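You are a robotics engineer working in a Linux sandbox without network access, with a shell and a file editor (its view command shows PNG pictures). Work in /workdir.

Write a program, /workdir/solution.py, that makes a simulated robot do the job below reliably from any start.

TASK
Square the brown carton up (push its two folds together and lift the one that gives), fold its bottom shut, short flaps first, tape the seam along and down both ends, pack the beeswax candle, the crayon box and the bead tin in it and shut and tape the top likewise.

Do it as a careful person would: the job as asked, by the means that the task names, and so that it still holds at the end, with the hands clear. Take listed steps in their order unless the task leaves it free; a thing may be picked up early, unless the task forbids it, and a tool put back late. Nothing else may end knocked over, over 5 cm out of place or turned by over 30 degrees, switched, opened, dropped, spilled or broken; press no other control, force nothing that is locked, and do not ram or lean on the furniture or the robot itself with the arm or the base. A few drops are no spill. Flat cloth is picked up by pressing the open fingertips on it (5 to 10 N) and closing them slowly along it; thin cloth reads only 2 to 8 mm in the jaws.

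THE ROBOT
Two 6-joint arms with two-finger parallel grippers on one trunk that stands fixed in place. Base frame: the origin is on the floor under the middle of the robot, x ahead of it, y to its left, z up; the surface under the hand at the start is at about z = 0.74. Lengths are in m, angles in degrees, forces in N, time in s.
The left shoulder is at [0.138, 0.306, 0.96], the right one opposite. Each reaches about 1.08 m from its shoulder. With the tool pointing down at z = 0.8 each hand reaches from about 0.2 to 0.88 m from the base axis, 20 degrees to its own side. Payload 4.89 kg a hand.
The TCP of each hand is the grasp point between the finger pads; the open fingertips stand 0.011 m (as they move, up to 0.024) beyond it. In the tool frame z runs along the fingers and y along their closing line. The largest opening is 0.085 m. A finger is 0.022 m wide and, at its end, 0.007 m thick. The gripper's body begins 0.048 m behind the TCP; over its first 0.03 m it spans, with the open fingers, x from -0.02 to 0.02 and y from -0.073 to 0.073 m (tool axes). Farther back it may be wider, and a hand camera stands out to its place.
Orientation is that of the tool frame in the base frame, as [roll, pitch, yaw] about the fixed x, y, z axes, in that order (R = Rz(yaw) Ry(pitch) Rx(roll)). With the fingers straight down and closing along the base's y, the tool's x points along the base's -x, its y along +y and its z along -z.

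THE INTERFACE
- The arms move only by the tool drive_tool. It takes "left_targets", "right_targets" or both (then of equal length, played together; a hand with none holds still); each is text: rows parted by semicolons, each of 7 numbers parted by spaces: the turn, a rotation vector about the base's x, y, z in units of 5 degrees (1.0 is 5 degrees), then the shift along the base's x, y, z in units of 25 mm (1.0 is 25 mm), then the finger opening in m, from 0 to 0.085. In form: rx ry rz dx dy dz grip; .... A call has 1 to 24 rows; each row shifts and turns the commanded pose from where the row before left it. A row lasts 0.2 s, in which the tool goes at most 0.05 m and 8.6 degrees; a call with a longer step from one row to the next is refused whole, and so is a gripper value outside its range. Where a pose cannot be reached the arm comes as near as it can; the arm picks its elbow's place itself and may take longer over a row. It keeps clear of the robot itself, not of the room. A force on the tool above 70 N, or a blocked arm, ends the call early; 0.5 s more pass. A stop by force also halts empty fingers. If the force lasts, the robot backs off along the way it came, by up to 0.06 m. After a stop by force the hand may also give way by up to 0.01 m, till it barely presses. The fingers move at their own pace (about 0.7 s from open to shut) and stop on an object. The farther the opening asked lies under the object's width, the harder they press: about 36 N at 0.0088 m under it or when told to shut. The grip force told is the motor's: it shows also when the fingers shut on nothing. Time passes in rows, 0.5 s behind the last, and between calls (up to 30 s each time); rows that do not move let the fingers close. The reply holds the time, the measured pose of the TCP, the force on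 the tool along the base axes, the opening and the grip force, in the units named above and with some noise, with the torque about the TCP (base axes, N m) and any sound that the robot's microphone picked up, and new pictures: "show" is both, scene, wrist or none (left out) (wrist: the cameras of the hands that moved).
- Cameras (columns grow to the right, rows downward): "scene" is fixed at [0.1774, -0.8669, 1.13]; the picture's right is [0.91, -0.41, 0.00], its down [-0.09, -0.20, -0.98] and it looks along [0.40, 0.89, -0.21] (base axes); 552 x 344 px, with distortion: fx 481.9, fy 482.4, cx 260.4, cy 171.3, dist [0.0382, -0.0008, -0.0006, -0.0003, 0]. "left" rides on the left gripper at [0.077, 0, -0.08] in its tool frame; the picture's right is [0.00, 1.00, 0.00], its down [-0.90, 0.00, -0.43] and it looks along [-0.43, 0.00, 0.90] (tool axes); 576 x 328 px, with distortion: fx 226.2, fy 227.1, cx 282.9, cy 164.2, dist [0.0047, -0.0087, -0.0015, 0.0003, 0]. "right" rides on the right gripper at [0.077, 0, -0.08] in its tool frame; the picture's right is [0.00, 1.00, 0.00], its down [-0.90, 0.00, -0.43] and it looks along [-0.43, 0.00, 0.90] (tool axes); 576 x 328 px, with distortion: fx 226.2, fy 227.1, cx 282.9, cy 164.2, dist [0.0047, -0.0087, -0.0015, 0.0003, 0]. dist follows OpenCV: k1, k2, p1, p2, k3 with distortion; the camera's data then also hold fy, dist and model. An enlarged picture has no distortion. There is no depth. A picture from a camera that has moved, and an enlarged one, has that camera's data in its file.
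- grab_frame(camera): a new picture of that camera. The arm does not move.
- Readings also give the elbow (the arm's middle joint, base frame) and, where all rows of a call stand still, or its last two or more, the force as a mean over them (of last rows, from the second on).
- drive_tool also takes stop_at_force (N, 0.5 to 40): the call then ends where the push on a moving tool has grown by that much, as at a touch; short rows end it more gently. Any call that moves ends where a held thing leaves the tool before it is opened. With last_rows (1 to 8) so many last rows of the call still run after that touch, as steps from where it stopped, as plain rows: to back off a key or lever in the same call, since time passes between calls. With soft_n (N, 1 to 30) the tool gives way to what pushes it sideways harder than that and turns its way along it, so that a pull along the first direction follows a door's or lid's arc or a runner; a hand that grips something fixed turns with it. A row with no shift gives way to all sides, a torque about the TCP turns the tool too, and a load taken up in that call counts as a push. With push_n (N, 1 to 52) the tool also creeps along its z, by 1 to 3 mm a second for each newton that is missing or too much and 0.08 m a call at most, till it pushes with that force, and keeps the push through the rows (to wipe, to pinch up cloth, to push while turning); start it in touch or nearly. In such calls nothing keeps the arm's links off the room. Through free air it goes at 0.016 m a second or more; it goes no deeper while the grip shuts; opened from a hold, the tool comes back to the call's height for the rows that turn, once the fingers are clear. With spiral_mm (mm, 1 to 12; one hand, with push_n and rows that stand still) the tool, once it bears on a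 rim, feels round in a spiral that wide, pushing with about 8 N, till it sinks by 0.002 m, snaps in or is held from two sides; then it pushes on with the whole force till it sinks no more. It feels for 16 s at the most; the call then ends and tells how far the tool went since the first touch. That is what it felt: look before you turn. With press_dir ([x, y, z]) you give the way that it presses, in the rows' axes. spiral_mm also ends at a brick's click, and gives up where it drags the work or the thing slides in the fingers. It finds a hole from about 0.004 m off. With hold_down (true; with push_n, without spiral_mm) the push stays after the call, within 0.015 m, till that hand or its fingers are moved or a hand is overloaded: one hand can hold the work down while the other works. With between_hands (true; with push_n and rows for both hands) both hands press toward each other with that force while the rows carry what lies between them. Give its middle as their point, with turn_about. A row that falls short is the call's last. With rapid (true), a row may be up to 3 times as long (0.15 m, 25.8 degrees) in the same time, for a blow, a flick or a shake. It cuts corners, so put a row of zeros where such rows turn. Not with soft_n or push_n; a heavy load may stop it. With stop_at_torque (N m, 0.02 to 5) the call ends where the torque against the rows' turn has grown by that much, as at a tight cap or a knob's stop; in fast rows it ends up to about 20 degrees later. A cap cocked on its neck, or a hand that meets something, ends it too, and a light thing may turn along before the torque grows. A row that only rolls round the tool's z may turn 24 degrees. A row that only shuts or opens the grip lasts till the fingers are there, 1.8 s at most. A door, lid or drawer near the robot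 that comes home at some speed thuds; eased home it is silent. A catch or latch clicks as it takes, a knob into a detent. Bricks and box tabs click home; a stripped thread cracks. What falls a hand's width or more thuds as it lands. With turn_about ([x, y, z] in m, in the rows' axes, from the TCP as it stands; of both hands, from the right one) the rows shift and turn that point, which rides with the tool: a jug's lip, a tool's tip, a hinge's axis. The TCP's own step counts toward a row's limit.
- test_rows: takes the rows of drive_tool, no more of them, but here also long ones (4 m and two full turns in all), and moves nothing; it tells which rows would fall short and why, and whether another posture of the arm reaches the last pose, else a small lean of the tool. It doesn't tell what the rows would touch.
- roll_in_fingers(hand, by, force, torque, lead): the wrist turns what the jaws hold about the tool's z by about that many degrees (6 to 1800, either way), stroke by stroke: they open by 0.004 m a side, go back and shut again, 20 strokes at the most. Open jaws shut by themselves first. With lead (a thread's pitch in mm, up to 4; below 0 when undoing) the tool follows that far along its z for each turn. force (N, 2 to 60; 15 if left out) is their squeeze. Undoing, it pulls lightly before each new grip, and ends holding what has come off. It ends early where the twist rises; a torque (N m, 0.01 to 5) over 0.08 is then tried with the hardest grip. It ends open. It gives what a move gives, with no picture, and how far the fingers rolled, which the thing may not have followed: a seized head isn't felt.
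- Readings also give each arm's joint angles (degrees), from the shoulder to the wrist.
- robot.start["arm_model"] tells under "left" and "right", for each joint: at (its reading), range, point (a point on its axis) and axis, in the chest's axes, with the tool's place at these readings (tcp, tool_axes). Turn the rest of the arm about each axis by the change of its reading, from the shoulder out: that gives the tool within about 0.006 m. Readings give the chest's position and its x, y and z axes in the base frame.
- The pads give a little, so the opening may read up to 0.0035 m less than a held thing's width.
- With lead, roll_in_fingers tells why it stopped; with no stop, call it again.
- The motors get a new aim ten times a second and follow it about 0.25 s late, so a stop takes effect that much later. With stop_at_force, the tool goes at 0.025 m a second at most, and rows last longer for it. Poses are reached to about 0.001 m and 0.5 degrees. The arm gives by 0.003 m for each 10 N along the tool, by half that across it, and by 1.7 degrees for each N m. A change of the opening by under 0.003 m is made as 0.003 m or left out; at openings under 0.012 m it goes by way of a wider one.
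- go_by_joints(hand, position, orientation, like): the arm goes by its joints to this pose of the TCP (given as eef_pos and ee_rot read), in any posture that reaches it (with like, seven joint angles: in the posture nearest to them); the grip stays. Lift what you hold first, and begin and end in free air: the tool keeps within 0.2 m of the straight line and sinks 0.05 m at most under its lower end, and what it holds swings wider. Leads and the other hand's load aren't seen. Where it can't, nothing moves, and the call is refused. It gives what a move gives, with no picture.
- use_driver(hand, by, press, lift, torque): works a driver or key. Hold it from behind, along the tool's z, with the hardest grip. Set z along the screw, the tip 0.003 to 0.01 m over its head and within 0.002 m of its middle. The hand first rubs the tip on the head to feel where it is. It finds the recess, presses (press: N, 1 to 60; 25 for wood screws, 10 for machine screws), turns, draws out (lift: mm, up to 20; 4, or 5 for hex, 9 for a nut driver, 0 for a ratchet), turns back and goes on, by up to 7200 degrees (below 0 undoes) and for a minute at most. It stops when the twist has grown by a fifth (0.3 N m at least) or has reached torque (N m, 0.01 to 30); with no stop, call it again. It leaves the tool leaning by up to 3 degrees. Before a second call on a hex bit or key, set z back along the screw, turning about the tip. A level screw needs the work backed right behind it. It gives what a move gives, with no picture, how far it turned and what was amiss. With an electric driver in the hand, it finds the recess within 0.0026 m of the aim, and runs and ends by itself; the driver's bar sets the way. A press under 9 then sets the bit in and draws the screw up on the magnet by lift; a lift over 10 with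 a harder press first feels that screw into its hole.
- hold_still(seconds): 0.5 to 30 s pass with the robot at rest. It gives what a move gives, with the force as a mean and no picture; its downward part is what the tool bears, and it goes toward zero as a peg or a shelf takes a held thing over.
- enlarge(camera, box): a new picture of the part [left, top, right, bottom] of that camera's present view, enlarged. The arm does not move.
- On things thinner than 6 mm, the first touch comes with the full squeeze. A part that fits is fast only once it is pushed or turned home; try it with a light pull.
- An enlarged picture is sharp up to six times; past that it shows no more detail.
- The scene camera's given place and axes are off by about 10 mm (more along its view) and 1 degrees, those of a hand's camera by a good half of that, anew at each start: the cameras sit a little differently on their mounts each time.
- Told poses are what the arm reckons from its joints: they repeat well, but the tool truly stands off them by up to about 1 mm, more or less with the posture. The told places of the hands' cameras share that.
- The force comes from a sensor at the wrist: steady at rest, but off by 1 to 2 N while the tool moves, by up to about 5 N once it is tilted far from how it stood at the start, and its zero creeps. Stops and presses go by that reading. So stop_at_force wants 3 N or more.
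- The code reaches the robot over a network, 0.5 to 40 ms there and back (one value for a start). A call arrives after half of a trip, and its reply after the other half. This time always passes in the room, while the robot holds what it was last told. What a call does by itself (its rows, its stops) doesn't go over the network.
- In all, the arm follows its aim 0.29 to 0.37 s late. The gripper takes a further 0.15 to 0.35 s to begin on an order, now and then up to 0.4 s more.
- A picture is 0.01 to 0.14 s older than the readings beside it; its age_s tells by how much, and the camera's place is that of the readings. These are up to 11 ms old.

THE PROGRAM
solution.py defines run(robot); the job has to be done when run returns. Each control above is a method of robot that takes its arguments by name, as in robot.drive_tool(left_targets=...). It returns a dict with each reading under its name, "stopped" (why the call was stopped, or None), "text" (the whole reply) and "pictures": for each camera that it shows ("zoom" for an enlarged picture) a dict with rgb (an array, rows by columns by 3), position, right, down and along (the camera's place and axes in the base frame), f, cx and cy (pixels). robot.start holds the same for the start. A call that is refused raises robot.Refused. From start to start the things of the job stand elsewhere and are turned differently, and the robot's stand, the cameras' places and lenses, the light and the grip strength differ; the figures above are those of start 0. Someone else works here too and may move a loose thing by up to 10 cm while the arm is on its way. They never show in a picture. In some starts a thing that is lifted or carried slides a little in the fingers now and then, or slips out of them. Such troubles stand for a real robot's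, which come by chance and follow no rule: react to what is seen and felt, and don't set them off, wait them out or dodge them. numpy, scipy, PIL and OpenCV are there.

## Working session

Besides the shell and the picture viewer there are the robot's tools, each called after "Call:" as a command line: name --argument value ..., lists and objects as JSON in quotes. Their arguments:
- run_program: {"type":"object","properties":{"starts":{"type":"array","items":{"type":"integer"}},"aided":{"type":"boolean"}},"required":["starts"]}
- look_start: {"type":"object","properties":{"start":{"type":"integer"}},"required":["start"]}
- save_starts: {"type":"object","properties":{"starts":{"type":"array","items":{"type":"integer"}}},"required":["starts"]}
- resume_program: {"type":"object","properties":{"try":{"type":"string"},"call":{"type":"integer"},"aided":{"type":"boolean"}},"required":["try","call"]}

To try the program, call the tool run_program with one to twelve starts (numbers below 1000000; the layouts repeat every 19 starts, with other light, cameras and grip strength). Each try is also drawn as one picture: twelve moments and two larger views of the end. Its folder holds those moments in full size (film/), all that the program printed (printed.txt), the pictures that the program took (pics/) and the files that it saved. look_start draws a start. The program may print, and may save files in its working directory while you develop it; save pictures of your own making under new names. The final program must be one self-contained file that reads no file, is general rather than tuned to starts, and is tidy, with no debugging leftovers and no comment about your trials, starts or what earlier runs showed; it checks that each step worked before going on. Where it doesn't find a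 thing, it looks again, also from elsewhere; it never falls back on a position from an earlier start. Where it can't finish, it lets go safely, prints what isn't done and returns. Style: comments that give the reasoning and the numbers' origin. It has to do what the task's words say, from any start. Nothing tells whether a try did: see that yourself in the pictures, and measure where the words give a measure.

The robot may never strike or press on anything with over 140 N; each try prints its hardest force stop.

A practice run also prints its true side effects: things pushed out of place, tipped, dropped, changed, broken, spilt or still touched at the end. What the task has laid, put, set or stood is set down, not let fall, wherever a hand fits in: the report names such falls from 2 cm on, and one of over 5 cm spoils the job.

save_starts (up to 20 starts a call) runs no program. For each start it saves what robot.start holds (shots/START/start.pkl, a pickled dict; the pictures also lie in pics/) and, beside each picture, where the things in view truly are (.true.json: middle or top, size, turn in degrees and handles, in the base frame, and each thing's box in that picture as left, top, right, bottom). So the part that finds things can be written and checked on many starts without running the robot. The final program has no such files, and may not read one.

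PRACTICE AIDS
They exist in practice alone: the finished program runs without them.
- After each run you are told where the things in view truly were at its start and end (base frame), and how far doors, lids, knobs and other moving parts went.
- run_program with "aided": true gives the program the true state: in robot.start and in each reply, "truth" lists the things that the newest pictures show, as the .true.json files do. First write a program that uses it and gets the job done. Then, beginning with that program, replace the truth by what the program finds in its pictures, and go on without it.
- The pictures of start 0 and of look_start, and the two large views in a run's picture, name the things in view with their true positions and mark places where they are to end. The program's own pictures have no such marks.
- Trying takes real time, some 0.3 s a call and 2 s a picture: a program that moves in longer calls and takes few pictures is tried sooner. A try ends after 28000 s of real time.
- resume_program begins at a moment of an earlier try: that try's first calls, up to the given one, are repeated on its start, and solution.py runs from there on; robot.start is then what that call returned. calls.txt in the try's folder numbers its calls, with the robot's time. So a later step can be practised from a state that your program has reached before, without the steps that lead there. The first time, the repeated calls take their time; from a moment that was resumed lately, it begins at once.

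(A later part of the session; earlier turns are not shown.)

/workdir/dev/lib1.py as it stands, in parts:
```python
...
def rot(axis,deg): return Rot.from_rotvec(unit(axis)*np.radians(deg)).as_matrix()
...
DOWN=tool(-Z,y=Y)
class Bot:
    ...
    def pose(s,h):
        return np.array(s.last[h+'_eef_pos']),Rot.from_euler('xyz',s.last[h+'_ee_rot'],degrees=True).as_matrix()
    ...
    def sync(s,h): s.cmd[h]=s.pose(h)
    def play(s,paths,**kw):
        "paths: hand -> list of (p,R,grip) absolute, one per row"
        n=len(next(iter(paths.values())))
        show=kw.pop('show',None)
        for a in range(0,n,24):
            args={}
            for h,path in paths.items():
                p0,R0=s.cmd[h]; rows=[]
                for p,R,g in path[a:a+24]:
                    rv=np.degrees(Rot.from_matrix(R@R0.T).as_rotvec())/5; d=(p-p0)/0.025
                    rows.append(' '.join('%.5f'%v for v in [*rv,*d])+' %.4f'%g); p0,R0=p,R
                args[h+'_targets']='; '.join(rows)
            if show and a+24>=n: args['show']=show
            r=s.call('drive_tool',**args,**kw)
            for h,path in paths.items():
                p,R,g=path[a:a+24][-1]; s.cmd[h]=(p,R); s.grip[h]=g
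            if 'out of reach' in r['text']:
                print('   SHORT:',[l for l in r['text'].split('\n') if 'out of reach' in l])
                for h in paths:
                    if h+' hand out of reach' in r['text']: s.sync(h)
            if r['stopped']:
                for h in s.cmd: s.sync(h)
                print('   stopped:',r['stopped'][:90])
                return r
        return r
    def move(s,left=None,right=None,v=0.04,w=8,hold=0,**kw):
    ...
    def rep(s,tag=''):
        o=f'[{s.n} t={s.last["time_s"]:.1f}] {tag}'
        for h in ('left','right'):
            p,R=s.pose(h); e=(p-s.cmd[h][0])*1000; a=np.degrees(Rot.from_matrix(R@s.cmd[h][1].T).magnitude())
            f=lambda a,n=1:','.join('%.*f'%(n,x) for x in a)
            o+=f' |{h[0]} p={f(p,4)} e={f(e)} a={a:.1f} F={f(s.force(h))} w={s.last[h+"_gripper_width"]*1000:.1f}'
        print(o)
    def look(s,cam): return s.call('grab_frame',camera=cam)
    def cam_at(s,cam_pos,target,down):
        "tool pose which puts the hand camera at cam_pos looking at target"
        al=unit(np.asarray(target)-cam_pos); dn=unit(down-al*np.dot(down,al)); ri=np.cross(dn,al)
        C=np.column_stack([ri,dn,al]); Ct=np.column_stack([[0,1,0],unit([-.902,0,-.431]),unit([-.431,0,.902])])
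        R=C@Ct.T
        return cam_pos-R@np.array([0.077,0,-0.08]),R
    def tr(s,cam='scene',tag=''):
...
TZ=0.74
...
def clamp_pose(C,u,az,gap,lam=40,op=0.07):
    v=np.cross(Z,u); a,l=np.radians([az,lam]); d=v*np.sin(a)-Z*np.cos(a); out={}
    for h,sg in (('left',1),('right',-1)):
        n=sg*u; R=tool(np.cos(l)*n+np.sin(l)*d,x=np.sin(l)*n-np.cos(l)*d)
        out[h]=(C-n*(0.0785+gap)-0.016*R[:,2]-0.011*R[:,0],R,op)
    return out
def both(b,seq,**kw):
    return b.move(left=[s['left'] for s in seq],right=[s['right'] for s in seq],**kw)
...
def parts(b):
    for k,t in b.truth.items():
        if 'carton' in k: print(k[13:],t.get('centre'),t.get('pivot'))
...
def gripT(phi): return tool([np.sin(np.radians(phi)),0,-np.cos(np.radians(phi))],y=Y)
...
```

```bash
cd /workdir; tail -1 runs/027_start14/calls.txt; cat >> dev/lib1.py <<'EOF'
def roll_over(b,C,u,h0,h1,C1,az=60,first=True):
    C=np.array([C[0],C[1],TZ+h0]); C1=np.array([C1[0],C1[1],TZ+h1])
    if first: both(b,[clamp_pose(C+0.12*Z,u,az,0.05),clamp_pose(C,u,az,0.03)])
    else: both(b,[clamp_pose(C,u,a,0.03) for a in np.linspace(az-90,az,7)[1:]])
    b.rep('pre')
    both(b,[clamp_pose(C,u,az,-0.003)],v=0.006); b.rep('squeeze')
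    seq=[]
    for a in np.arange(0,91,7.5):
        k=a/90; t=np.radians(a); P=C+(C1-C)*k; P[2]=TZ+h0*np.cos(t)+h1*np.sin(t)+0.012
        seq.append(clamp_pose(P,u,az-a,-0.003))
    both(b,seq,v=0.015); b.rep('turned')
    both(b,[clamp_pose(C1,u,az-90,-0.003)],v=0.004); b.rep('down')
    for i in range(3):
        if not both(b,[clamp_pose(C1,u,az-90,0.03)],v=0.006)['stopped']: break
    b.tr()
EOF
cat > dev/e17.py <<'EOF'
def run(robot):
    b=Bot(robot); b.grip['right']=0.0; b.grip['left']=0.05
    p,R=b.pose('left'); 
    for i in range(2): b.move(left=(p+0.08*Z,R),v=0.02)
    Rg=rot(Z,-11); p=np.array([0.669,-0.248,0.769])+Rg@(G-[0.002,0,0]); R=Rg@gripT(40.5)
    q,Q=b.pose('right')
    b.move(right=[(q+[0.05,-0.25,0.03],Q),(p+0.2*Z,rot(Rg[:,0],90)@R),(p+0.06*Z,rot(Rg[:,0],45)@R),(p+0.015*Z,R)],left=([0.6,0.3,1.05],DOWN,0.07)); b.rep('over'); 
    b.move(right=(p-0.002*Z,R),v=0.004); b.rep('down')
    b.move(right=(None,None,0.05)); b.move(right=[(p-0.06*R[:,2]+0.03*Z,R),(p+0.25*Z,R),([0.58,-0.2,1.05],DOWN,0.07)]); b.tr('scene right'); print(b.truth['blue tape gun'])
    C=np.array([0.641,0.061]); u=rot(Z,2)@-Y
    roll_over(b,C,u,0.126,0.1135,C)
    roll_over(b,C,u,0.1135,0.0555,C,first=False)
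    C=np.array([*C,TZ+0.0555]); both(b,[clamp_pose(C+0.2*Z,u,-30,0.06)])
    b.move(left=([0.6,0.3,1.05],DOWN,0.07),right=([0.58,-0.25,1.05],DOWN,0.07)); b.tr(); parts(b)
EOF
cat dev/lib1.py dev/e17.py > solution.py
```

```text
99 168.1 s enlarge
```

Call:
resume_program --try "027_start14" --call 99 --aided true

```text
start 14: the program crashed; ended at 172 s after 4 calls; force stops 0; side effects: parcel gun is still touched; picture: runs/029_start14/film.png
truly, at the start (base frame, m): brown carton middle [0.712, 0.116, 0.742], turned -90.0 degrees; beeswax candle middle [0.802, 0.424, 0.765], turned 101.0 degrees; brown carton inside top [0.667, 0.115, 0.818], turned -90.0 degrees; crayon box middle [0.716, 0.407, 0.763], turned 101.0 degrees; bead tin middle [0.63, 0.39, 0.763], turned 101.0 degrees; brown carton back bottom flap middle [0.624, -0.035, 0.751], turned to 0.0 degrees (shut 90.0, open 0.0); brown carton right bottom flap middle [0.628, -0.07, 0.744], turned to -0.0 degrees (shut 90.0, open 0.0); brown carton back wall middle [0.713, -0.034, 0.751], turned to 178.0 degrees (shut 90.0, open 0.0); brown carton front bottom flap middle [0.623, 0.115, 0.742], turned to 0.0 degrees (shut 90.0, open 0.0); brown carton left bottom flap middle [0.627, 0.15, 0.748], turned to 0.0 degrees (shut 90.0, open 0.0); red project board middle [0.716, 0.407, 0.744], turned 101.0 degrees; brown carton left wall middle [0.712, 0.151, 0.748], turned to 2.0 degrees (shut 90.0, open 0.0); brown carton back top flap middle [0.802, -0.034, 0.751], turned to 0.0 degrees (shut 90.0, open 0.0); blue tape gun middle [0.669, -0.248, 0.769], turned -11.0 degrees; brown carton front top flap middle [0.801, 0.116, 0.742], turned to 0.0 degrees (shut 90.0, open 0.0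); brown carton left top flap middle [0.797, 0.151, 0.748], turned to 0.0 degrees (shut 90.0, open 0.0)
truly, at the end (base frame, m): brown carton middle [0.639, 0.138, 0.866], turned -178.0 degrees; beeswax candle middle [0.802, 0.424, 0.765], turned 101.0 degrees; brown carton inside top [0.641, 0.061, 0.911], turned -178.0 degrees; crayon box middle [0.716, 0.407, 0.763], turned 101.0 degrees; bead tin middle [0.63, 0.39, 0.763], turned 101.0 degrees; blue tape gun middle [0.339, -0.038, 0.998], turned -1.0 degrees; brown carton front bottom flap middle [0.64, 0.1, 0.917], turned to 90.1 degrees (shut 90.0, open 0.0); brown carton right bottom flap middle [0.567, 0.059, 0.913], turned to 89.8 degrees (shut 90.0, open 0.0); brown carton back bottom flap middle [0.641, 0.023, 0.917], turned to 90.0 degrees (shut 90.0, open 0.0); brown carton left wall middle [0.752, 0.064, 0.866], turned to 89.4 degrees (shut 90.0, open 0.0); brown carton right wall middle [0.529, 0.058, 0.866], turned to 89.4 degrees (shut 90.0, open 0.0); brown carton front top flap middle [0.639, 0.137, 0.778], turned to 2.0 degrees (shut 90.0, open 0.0); brown carton back wall middle [0.642, -0.015, 0.866], turned to 90.6 degrees (shut 90.0, open 0.0); brown carton left top flap middle [0.752, 0.064, 0.782], turned to 0.0 degrees (shut 90.0, open 0.0); brown carton right top flap middle [0.529, 0.058, 0.782], turned to 0.0 degrees (shut 90.0, open 0.0); red project board middle [0.716, 0.407, 0.744], turned 101.0 degrees
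truly, parts that move: brown carton back bottom flap turns from 90 (shut) to 0 (open) degrees: 0 at the start, 0 to 90 on the way, 90 at the end; brown carton right bottom flap turns from 90 (shut) to 0 (open) degrees: -0 at the start, -0 to 89.9 on the way, 89.8 at the end; brown carton back wall turns from 90 (shut) to 0 (open) degrees: 178 at the start, 90.6 to 178 on the way, 90.6 at the end; brown carton front bottom flap turns from 90 (shut) to 0 (open) degrees: 0 at the start, 0 to 90.2 on the way, 90.1 at the end; brown carton left bottom flap turns from 90 (shut) to 0 (open) degrees: 0 at the start, 0 to 0 on the way, 0 at the end; brown carton left wall turns from 90 (shut) to 0 (open) degrees: 2 at the start, 2 to 89.4 on the way, 89.4 at the end; brown carton back top flap turns from 90 (shut) to 0 (open) degrees: 0 at the start, 0 to 0 on the way, 0 at the end; brown carton front top flap turns from 90 (shut) to 0 (open) degrees: 0 at the start, 0 to 2.4 on the way, 2 at the end
   SHORT: ["right hand out of reach, approached as far as the arm can: row 5 (row 5: the arm would meet the robot's body; short by 0.008 m and 0.0 degrees)"]
Traceback (most recent call last):
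  File "solution.py", line 212, in run
    b.move(right=[(q+[0.05,-0.25,0.03],Q),(p+0.2*Z,rot(Rg[:,0],90)@R),(p+0.06*Z,rot(Rg[:,0],45)@R),(p+0.015*Z,R)],left=([0.6,0.3,1.05],DOWN,0.07)); b.rep('over');
    ~~~~~~^^^^^^^^^^^^^^^^^^^^^^^^^^^^^^^^^^^^^^^^^^^^^^^^^^^^^^^^^^^^^^^^^^^^^^^^^^^^^^^^^^^^^^^^^^^^^^^^^^^^^^^^^^^^^^^^^^^^^^^^^^^^^^^^^^^^^^^^
  File "solution.py", line 81, in move
    return s.play(paths,**kw)
           ~~~~~~^^^^^^^^^^^^
  File "solution.py", line 52, in play
    r=s.call('drive_tool',**args,**kw)
  File "solution.py", line 31, in call
    r=s.take(getattr(s.r,name)(**kw))
             ~~~~~~~~~~~~~~~~~^^^^^^
Refused: row 1 steps farther than a row can; nothing moved
```

View /workdir/runs/029_start14/film.png

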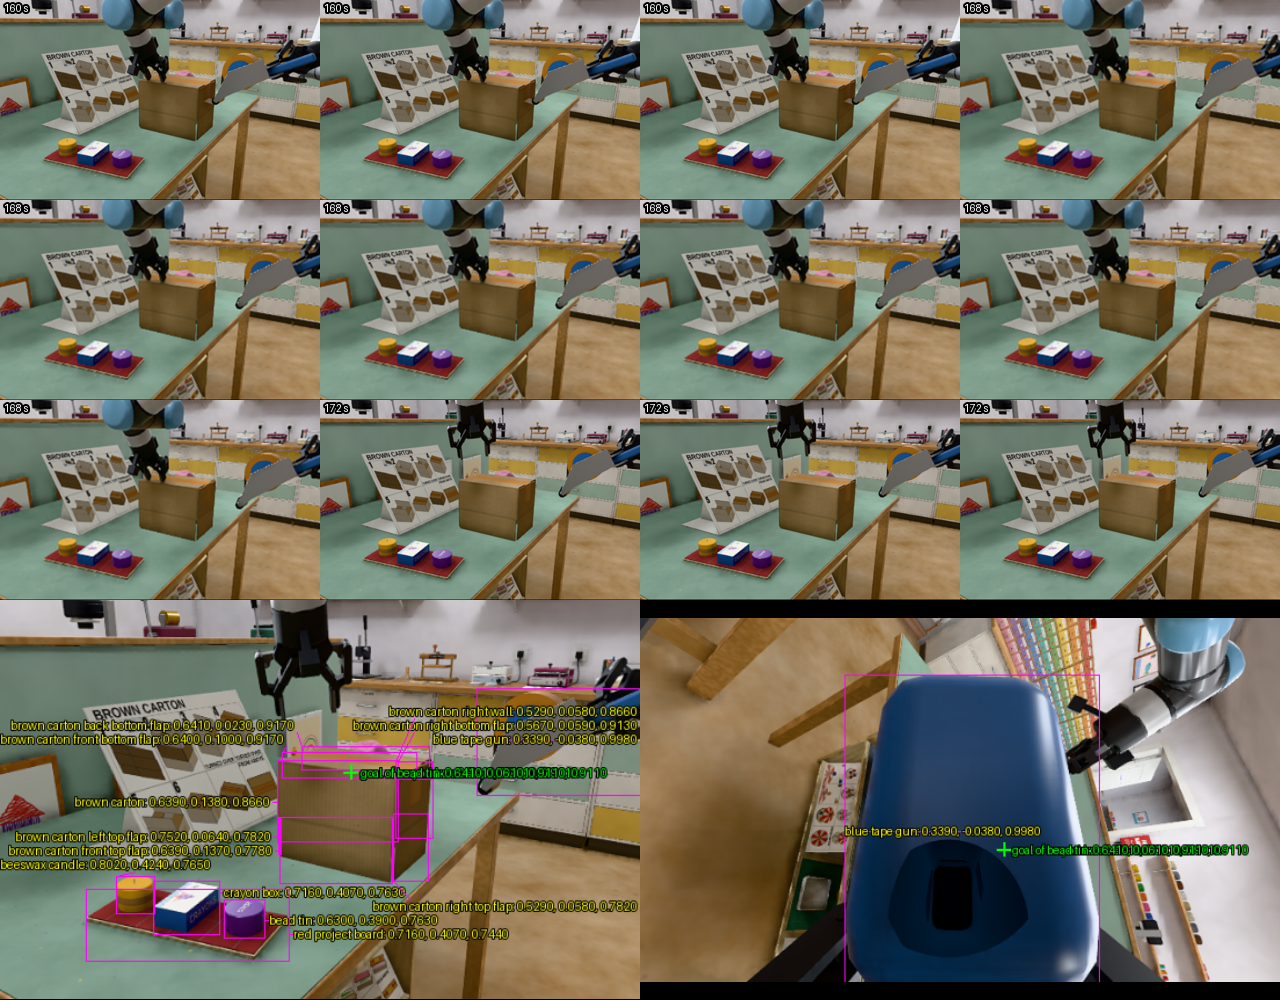

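```bash
cd /workdir; python3 - <<'EOF'
s=open('dev/lib1.py').read()
s=s.replace("""                    if h+' hand out of reach' in r['text']: s.sync(h)
""","""                    if h+' hand out of reach' in r['text']: s.sync(h)
                return r
""")
open('dev/lib1.py','w').write(s)
s=open('dev/e17.py').read()
s=s.replace("(q+[0.05,-0.25,0.03],Q)","(q+[0.08,0,0.13],Q),(q+[0.25,-0.2,0.13],Q)")
s=s.replace("    C=np.array([0.641","""    b.move(left=b.cam_at(np.array([0.62,0.1,1.15]),[0.1,-0.1,0.8],np.array([0,1.,0]))); b.look('left'); b.move(left=([0.6,0.3,1.05],DOWN,0.07))
    C=np.array([0.641""")
open('dev/e17.py','w').write(s)
EOF
cat dev/lib1.py dev/e17.py > solution.py
```

```text
(no output)
```

Call:
resume_program --try "027_start14" --call 99 --aided true

```text
start 14: the program ran to its end; ended at 224 s after 29 calls; force stops 0; side effects: none; picture: runs/030_start14/film.png
truly, at the start (base frame, m): brown carton middle [0.712, 0.116, 0.742], turned -90.0 degrees; beeswax candle middle [0.802, 0.424, 0.765], turned 101.0 degrees; brown carton inside top [0.667, 0.115, 0.818], turned -90.0 degrees; crayon box middle [0.716, 0.407, 0.763], turned 101.0 degrees; bead tin middle [0.63, 0.39, 0.763], turned 101.0 degrees; brown carton back bottom flap middle [0.624, -0.035, 0.751], turned to 0.0 degrees (shut 90.0, open 0.0); brown carton right bottom flap middle [0.628, -0.07, 0.744], turned to -0.0 degrees (shut 90.0, open 0.0); brown carton back wall middle [0.713, -0.034, 0.751], turned to 178.0 degrees (shut 90.0, open 0.0); brown carton front bottom flap middle [0.623, 0.115, 0.742], turned to 0.0 degrees (shut 90.0, open 0.0); brown carton left bottom flap middle [0.627, 0.15, 0.748], turned to 0.0 degrees (shut 90.0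, open 0.0); red project board middle [0.716, 0.407, 0.744], turned 101.0 degrees; brown carton left wall middle [0.712, 0.151, 0.748], turned to 2.0 degrees (shut 90.0, open 0.0); brown carton back top flap middle [0.802, -0.034, 0.751], turned to 0.0 degrees (shut 90.0, open 0.0); blue tape gun middle [0.669, -0.248, 0.769], turned -11.0 degrees; brown carton front top flap middle [0.801, 0.116, 0.742], turned to 0.0 degrees (shut 90.0, open 0.0); brown carton left top flap middle [0.797, 0.151, 0.748], turned to 0.0 degrees (shut 90.0, open 0.0)
truly, at the end (base frame, m): brown carton middle [0.638, 0.138, 0.792], turned 2.0 degrees; beeswax candle middle [0.802, 0.424, 0.765], turned 101.0 degrees; crayon box middle [0.716, 0.407, 0.763], turned 101.0 degrees; bead tin middle [0.63, 0.39, 0.763], turned 101.0 degrees; brown carton front top flap middle [0.638, 0.137, 0.881], turned to 1.1 degrees (shut 90.0, open 0.0); brown carton back top flap middle [0.644, -0.015, 0.881], turned to 1.2 degrees (shut 90.0, open 0.0); blue tape gun middle [0.668, -0.249, 0.769], turned -11.0 degrees; brown carton left top flap middle [0.53, 0.058, 0.877], turned to 0.4 degrees (shut 90.0, open 0.0); brown carton right top flap middle [0.753, 0.065, 0.877], turned to 0.0 degrees (shut 90.0, open 0.0); red project board middle [0.716, 0.407, 0.744], turned 101.0 degrees; brown carton back wall middle [0.644, -0.016, 0.793], turned to 90.6 degrees (shut 90.0, open 0.0); brown carton left wall middle [0.529, 0.058, 0.793], turned to 89.4 degrees (shut 90.0, open 0.0); brown carton front bottom flap middle [0.639, 0.1, 0.742], turned to 90.1 degrees (shut 90.0, open 0.0); brown carton right wall middle [0.753, 0.064, 0.793], turned to 89.4 degrees (shut 90.0, open 0.0); brown carton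 left bottom flap middle [0.568, 0.059, 0.746], turned to 89.8 degrees (shut 90.0, open 0.0); brown carton right bottom flap middle [0.715, 0.063, 0.746], turned to 89.8 degrees (shut 90.0, open 0.0)
truly, parts that move: brown carton back bottom flap turns from 90 (shut) to 0 (open) degrees: 0 at the start, 0 to 90 on the way, 89.9 at the end; brown carton right bottom flap turns from 90 (shut) to 0 (open) degrees: -0 at the start, -0 to 89.8 on the way, 89.8 at the end; brown carton back wall turns from 90 (shut) to 0 (open) degrees: 178 at the start, 90.6 to 178 on the way, 90.6 at the end; brown carton front bottom flap turns from 90 (shut) to 0 (open) degrees: 0 at the start, 0 to 90.2 on the way, 90.1 at the end; brown carton left bottom flap turns from 90 (shut) to 0 (open) degrees: 0 at the start, 0 to 89.8 on the way, 89.8 at the end; brown carton left wall turns from 90 (shut) to 0 (open) degrees: 2 at the start, 2 to 89.4 on the way, 89.4 at the end; brown carton back top flap turns from 90 (shut) to 0 (open) degrees: 0 at the start, 0 to 1.2 on the way, 1.2 at the end; brown carton front top flap turns from 90 (shut) to 0 (open) degrees: 0 at the start, 0 to 2.3 on the way, 1.1 at the end
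8612 e=0.2,-0.5,-5.7 a=0.6 F=0.1,-1.0,-0.9 w=70.0 |r p=0.6429,-0.0676,0.8668 e=-1.0,-0.8,-0.1 a=0.3 F=1.8,-3.1,1.9 w=70.7
[14 t=199.7] squeeze |l p=0.6366,0.1582,0.8606 e=0.5,2.5,-6.3 a=0.4 F=0.4,7.4,-1.5 w=70.7 |r p=0.6425,-0.0370,0.8664 e=-0.2,-3.2,-0.5 a=0.2 F=2.2,-10.5,2.1 w=71.1
[15 t=203.1] turned |l p=0.6379,0.1576,0.8615 e=-0.7,1.8,-5.6 a=0.3 F=-2.5,7.6,-1.0 w=71.1 |r p=0.6457,-0.0378,0.8668 e=0.5,-4.1,-0.3 a=0.5 F=6.4,-8.7,1.0 w=71.7
[16 t=204.3] down |l p=0.6390,0.1577,0.8508 e=0.4,1.9,-4.3 a=0.6 F=-0.6,7.4,2.9 w=71.7 |r p=0.6455,-0.0379,0.8561 e=0.3,-4.2,1.0 a=0.2 F=4.5,-10.0,5.8 w=71.7
   stopped: stopped in row 3 (left hand): the held thing left the tool; the commanded pose is now the 
 back B=90 back T=1 back wall=91 front B=90 front T=1 left T=0 right B=90 right T=0 right wall=89 c=[0.643, 0.137, 0.854] yaw=-89.0 tilt=91
[20 t=209.8] pre |l p=0.6352,0.1887,0.8550 e=0.3,0.0,0.6 a=0.2 F=0.1,-1.0,-1.4 w=70.0 |r p=0.6432,-0.0668,0.8550 e=-0.7,0.0,0.6 a=0.2 F=2.2,-2.0,1.8 w=70.3
[21 t=211.6] squeeze |l p=0.6359,0.1586,0.8543 e=-0.2,2.9,-0.1 a=0.3 F=-0.7,8.8,-2.1 w=70.7 |r p=0.6438,-0.0366,0.8552 e=1.1,-2.8,0.8 a=0.2 F=3.3,-11.2,2.5 w=71.1
[22 t=214.9] turned |l p=0.6392,0.1588,0.8094 e=0.6,3.0,0.3 a=0.2 F=-0.3,8.2,-2.7 w=70.7 |r p=0.6460,-0.0367,0.8095 e=0.8,-3.0,0.4 a=0.1 F=3.4,-9.9,1.7 w=71.1
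[23 t=216.1] down |l p=0.6390,0.1586,0.7982 e=0.4,2.8,1.1 a=0.1 F=0.6,7.9,-0.2 w=70.7 |r p=0.6463,-0.0366,0.7991 e=1.1,-2.9,2.0 a=0.1 F=3.4,-10.7,6.3 w=71.7
   stopped: stopped in row 3 (right hand): the held thing left the tool; the commanded pose is now the
 back B=90 back T=1 back wall=91 front B=90 front T=1 left T=0 left wall=89 right B=90 right T=0 right wall=89 c=[0.638, 0.138, 0.792] yaw=2.0 tilt=90
 back B=90 back T=1 back wall=91 front B=90 front T=1 left T=0 left wall=89 right B=90 right T=0 right wall=89 c=[0.638, 0.138, 0.792] yaw=2.0 tilt=90
 [0.638, 0.138, 0.792] None
front top flap [0.638, 0.137, 0.881] [0.638, 0.138, 0.843]
back top flap [0.644, -0.015, 0.881] [0.644, -0.016, 0.843]
left top flap [0.53, 0.058, 0.877] [0.529, 0.058, 0.839]
right top flap [0.753, 0.065, 0.877] [0.753, 0.065, 0.839]
back wall [0.644, -0.016, 0.793] [0.754, -0.01, 0.793]
left wall [0.529, 0.058, 0.793] [0.534, -0.017, 0.793]
front bottom flap [0.639, 0.1, 0.742] [0.638, 0.138, 0.742]
right wall [0.753, 0.064, 0.793] [0.748, 0.139, 0.792]
right bottom flap [0.715, 0.063, 0.746] [0.753, 0.064, 0.746]
back bottom flap [0.643, 0.022, 0.742] [0.644, -0.016, 0.742]
```

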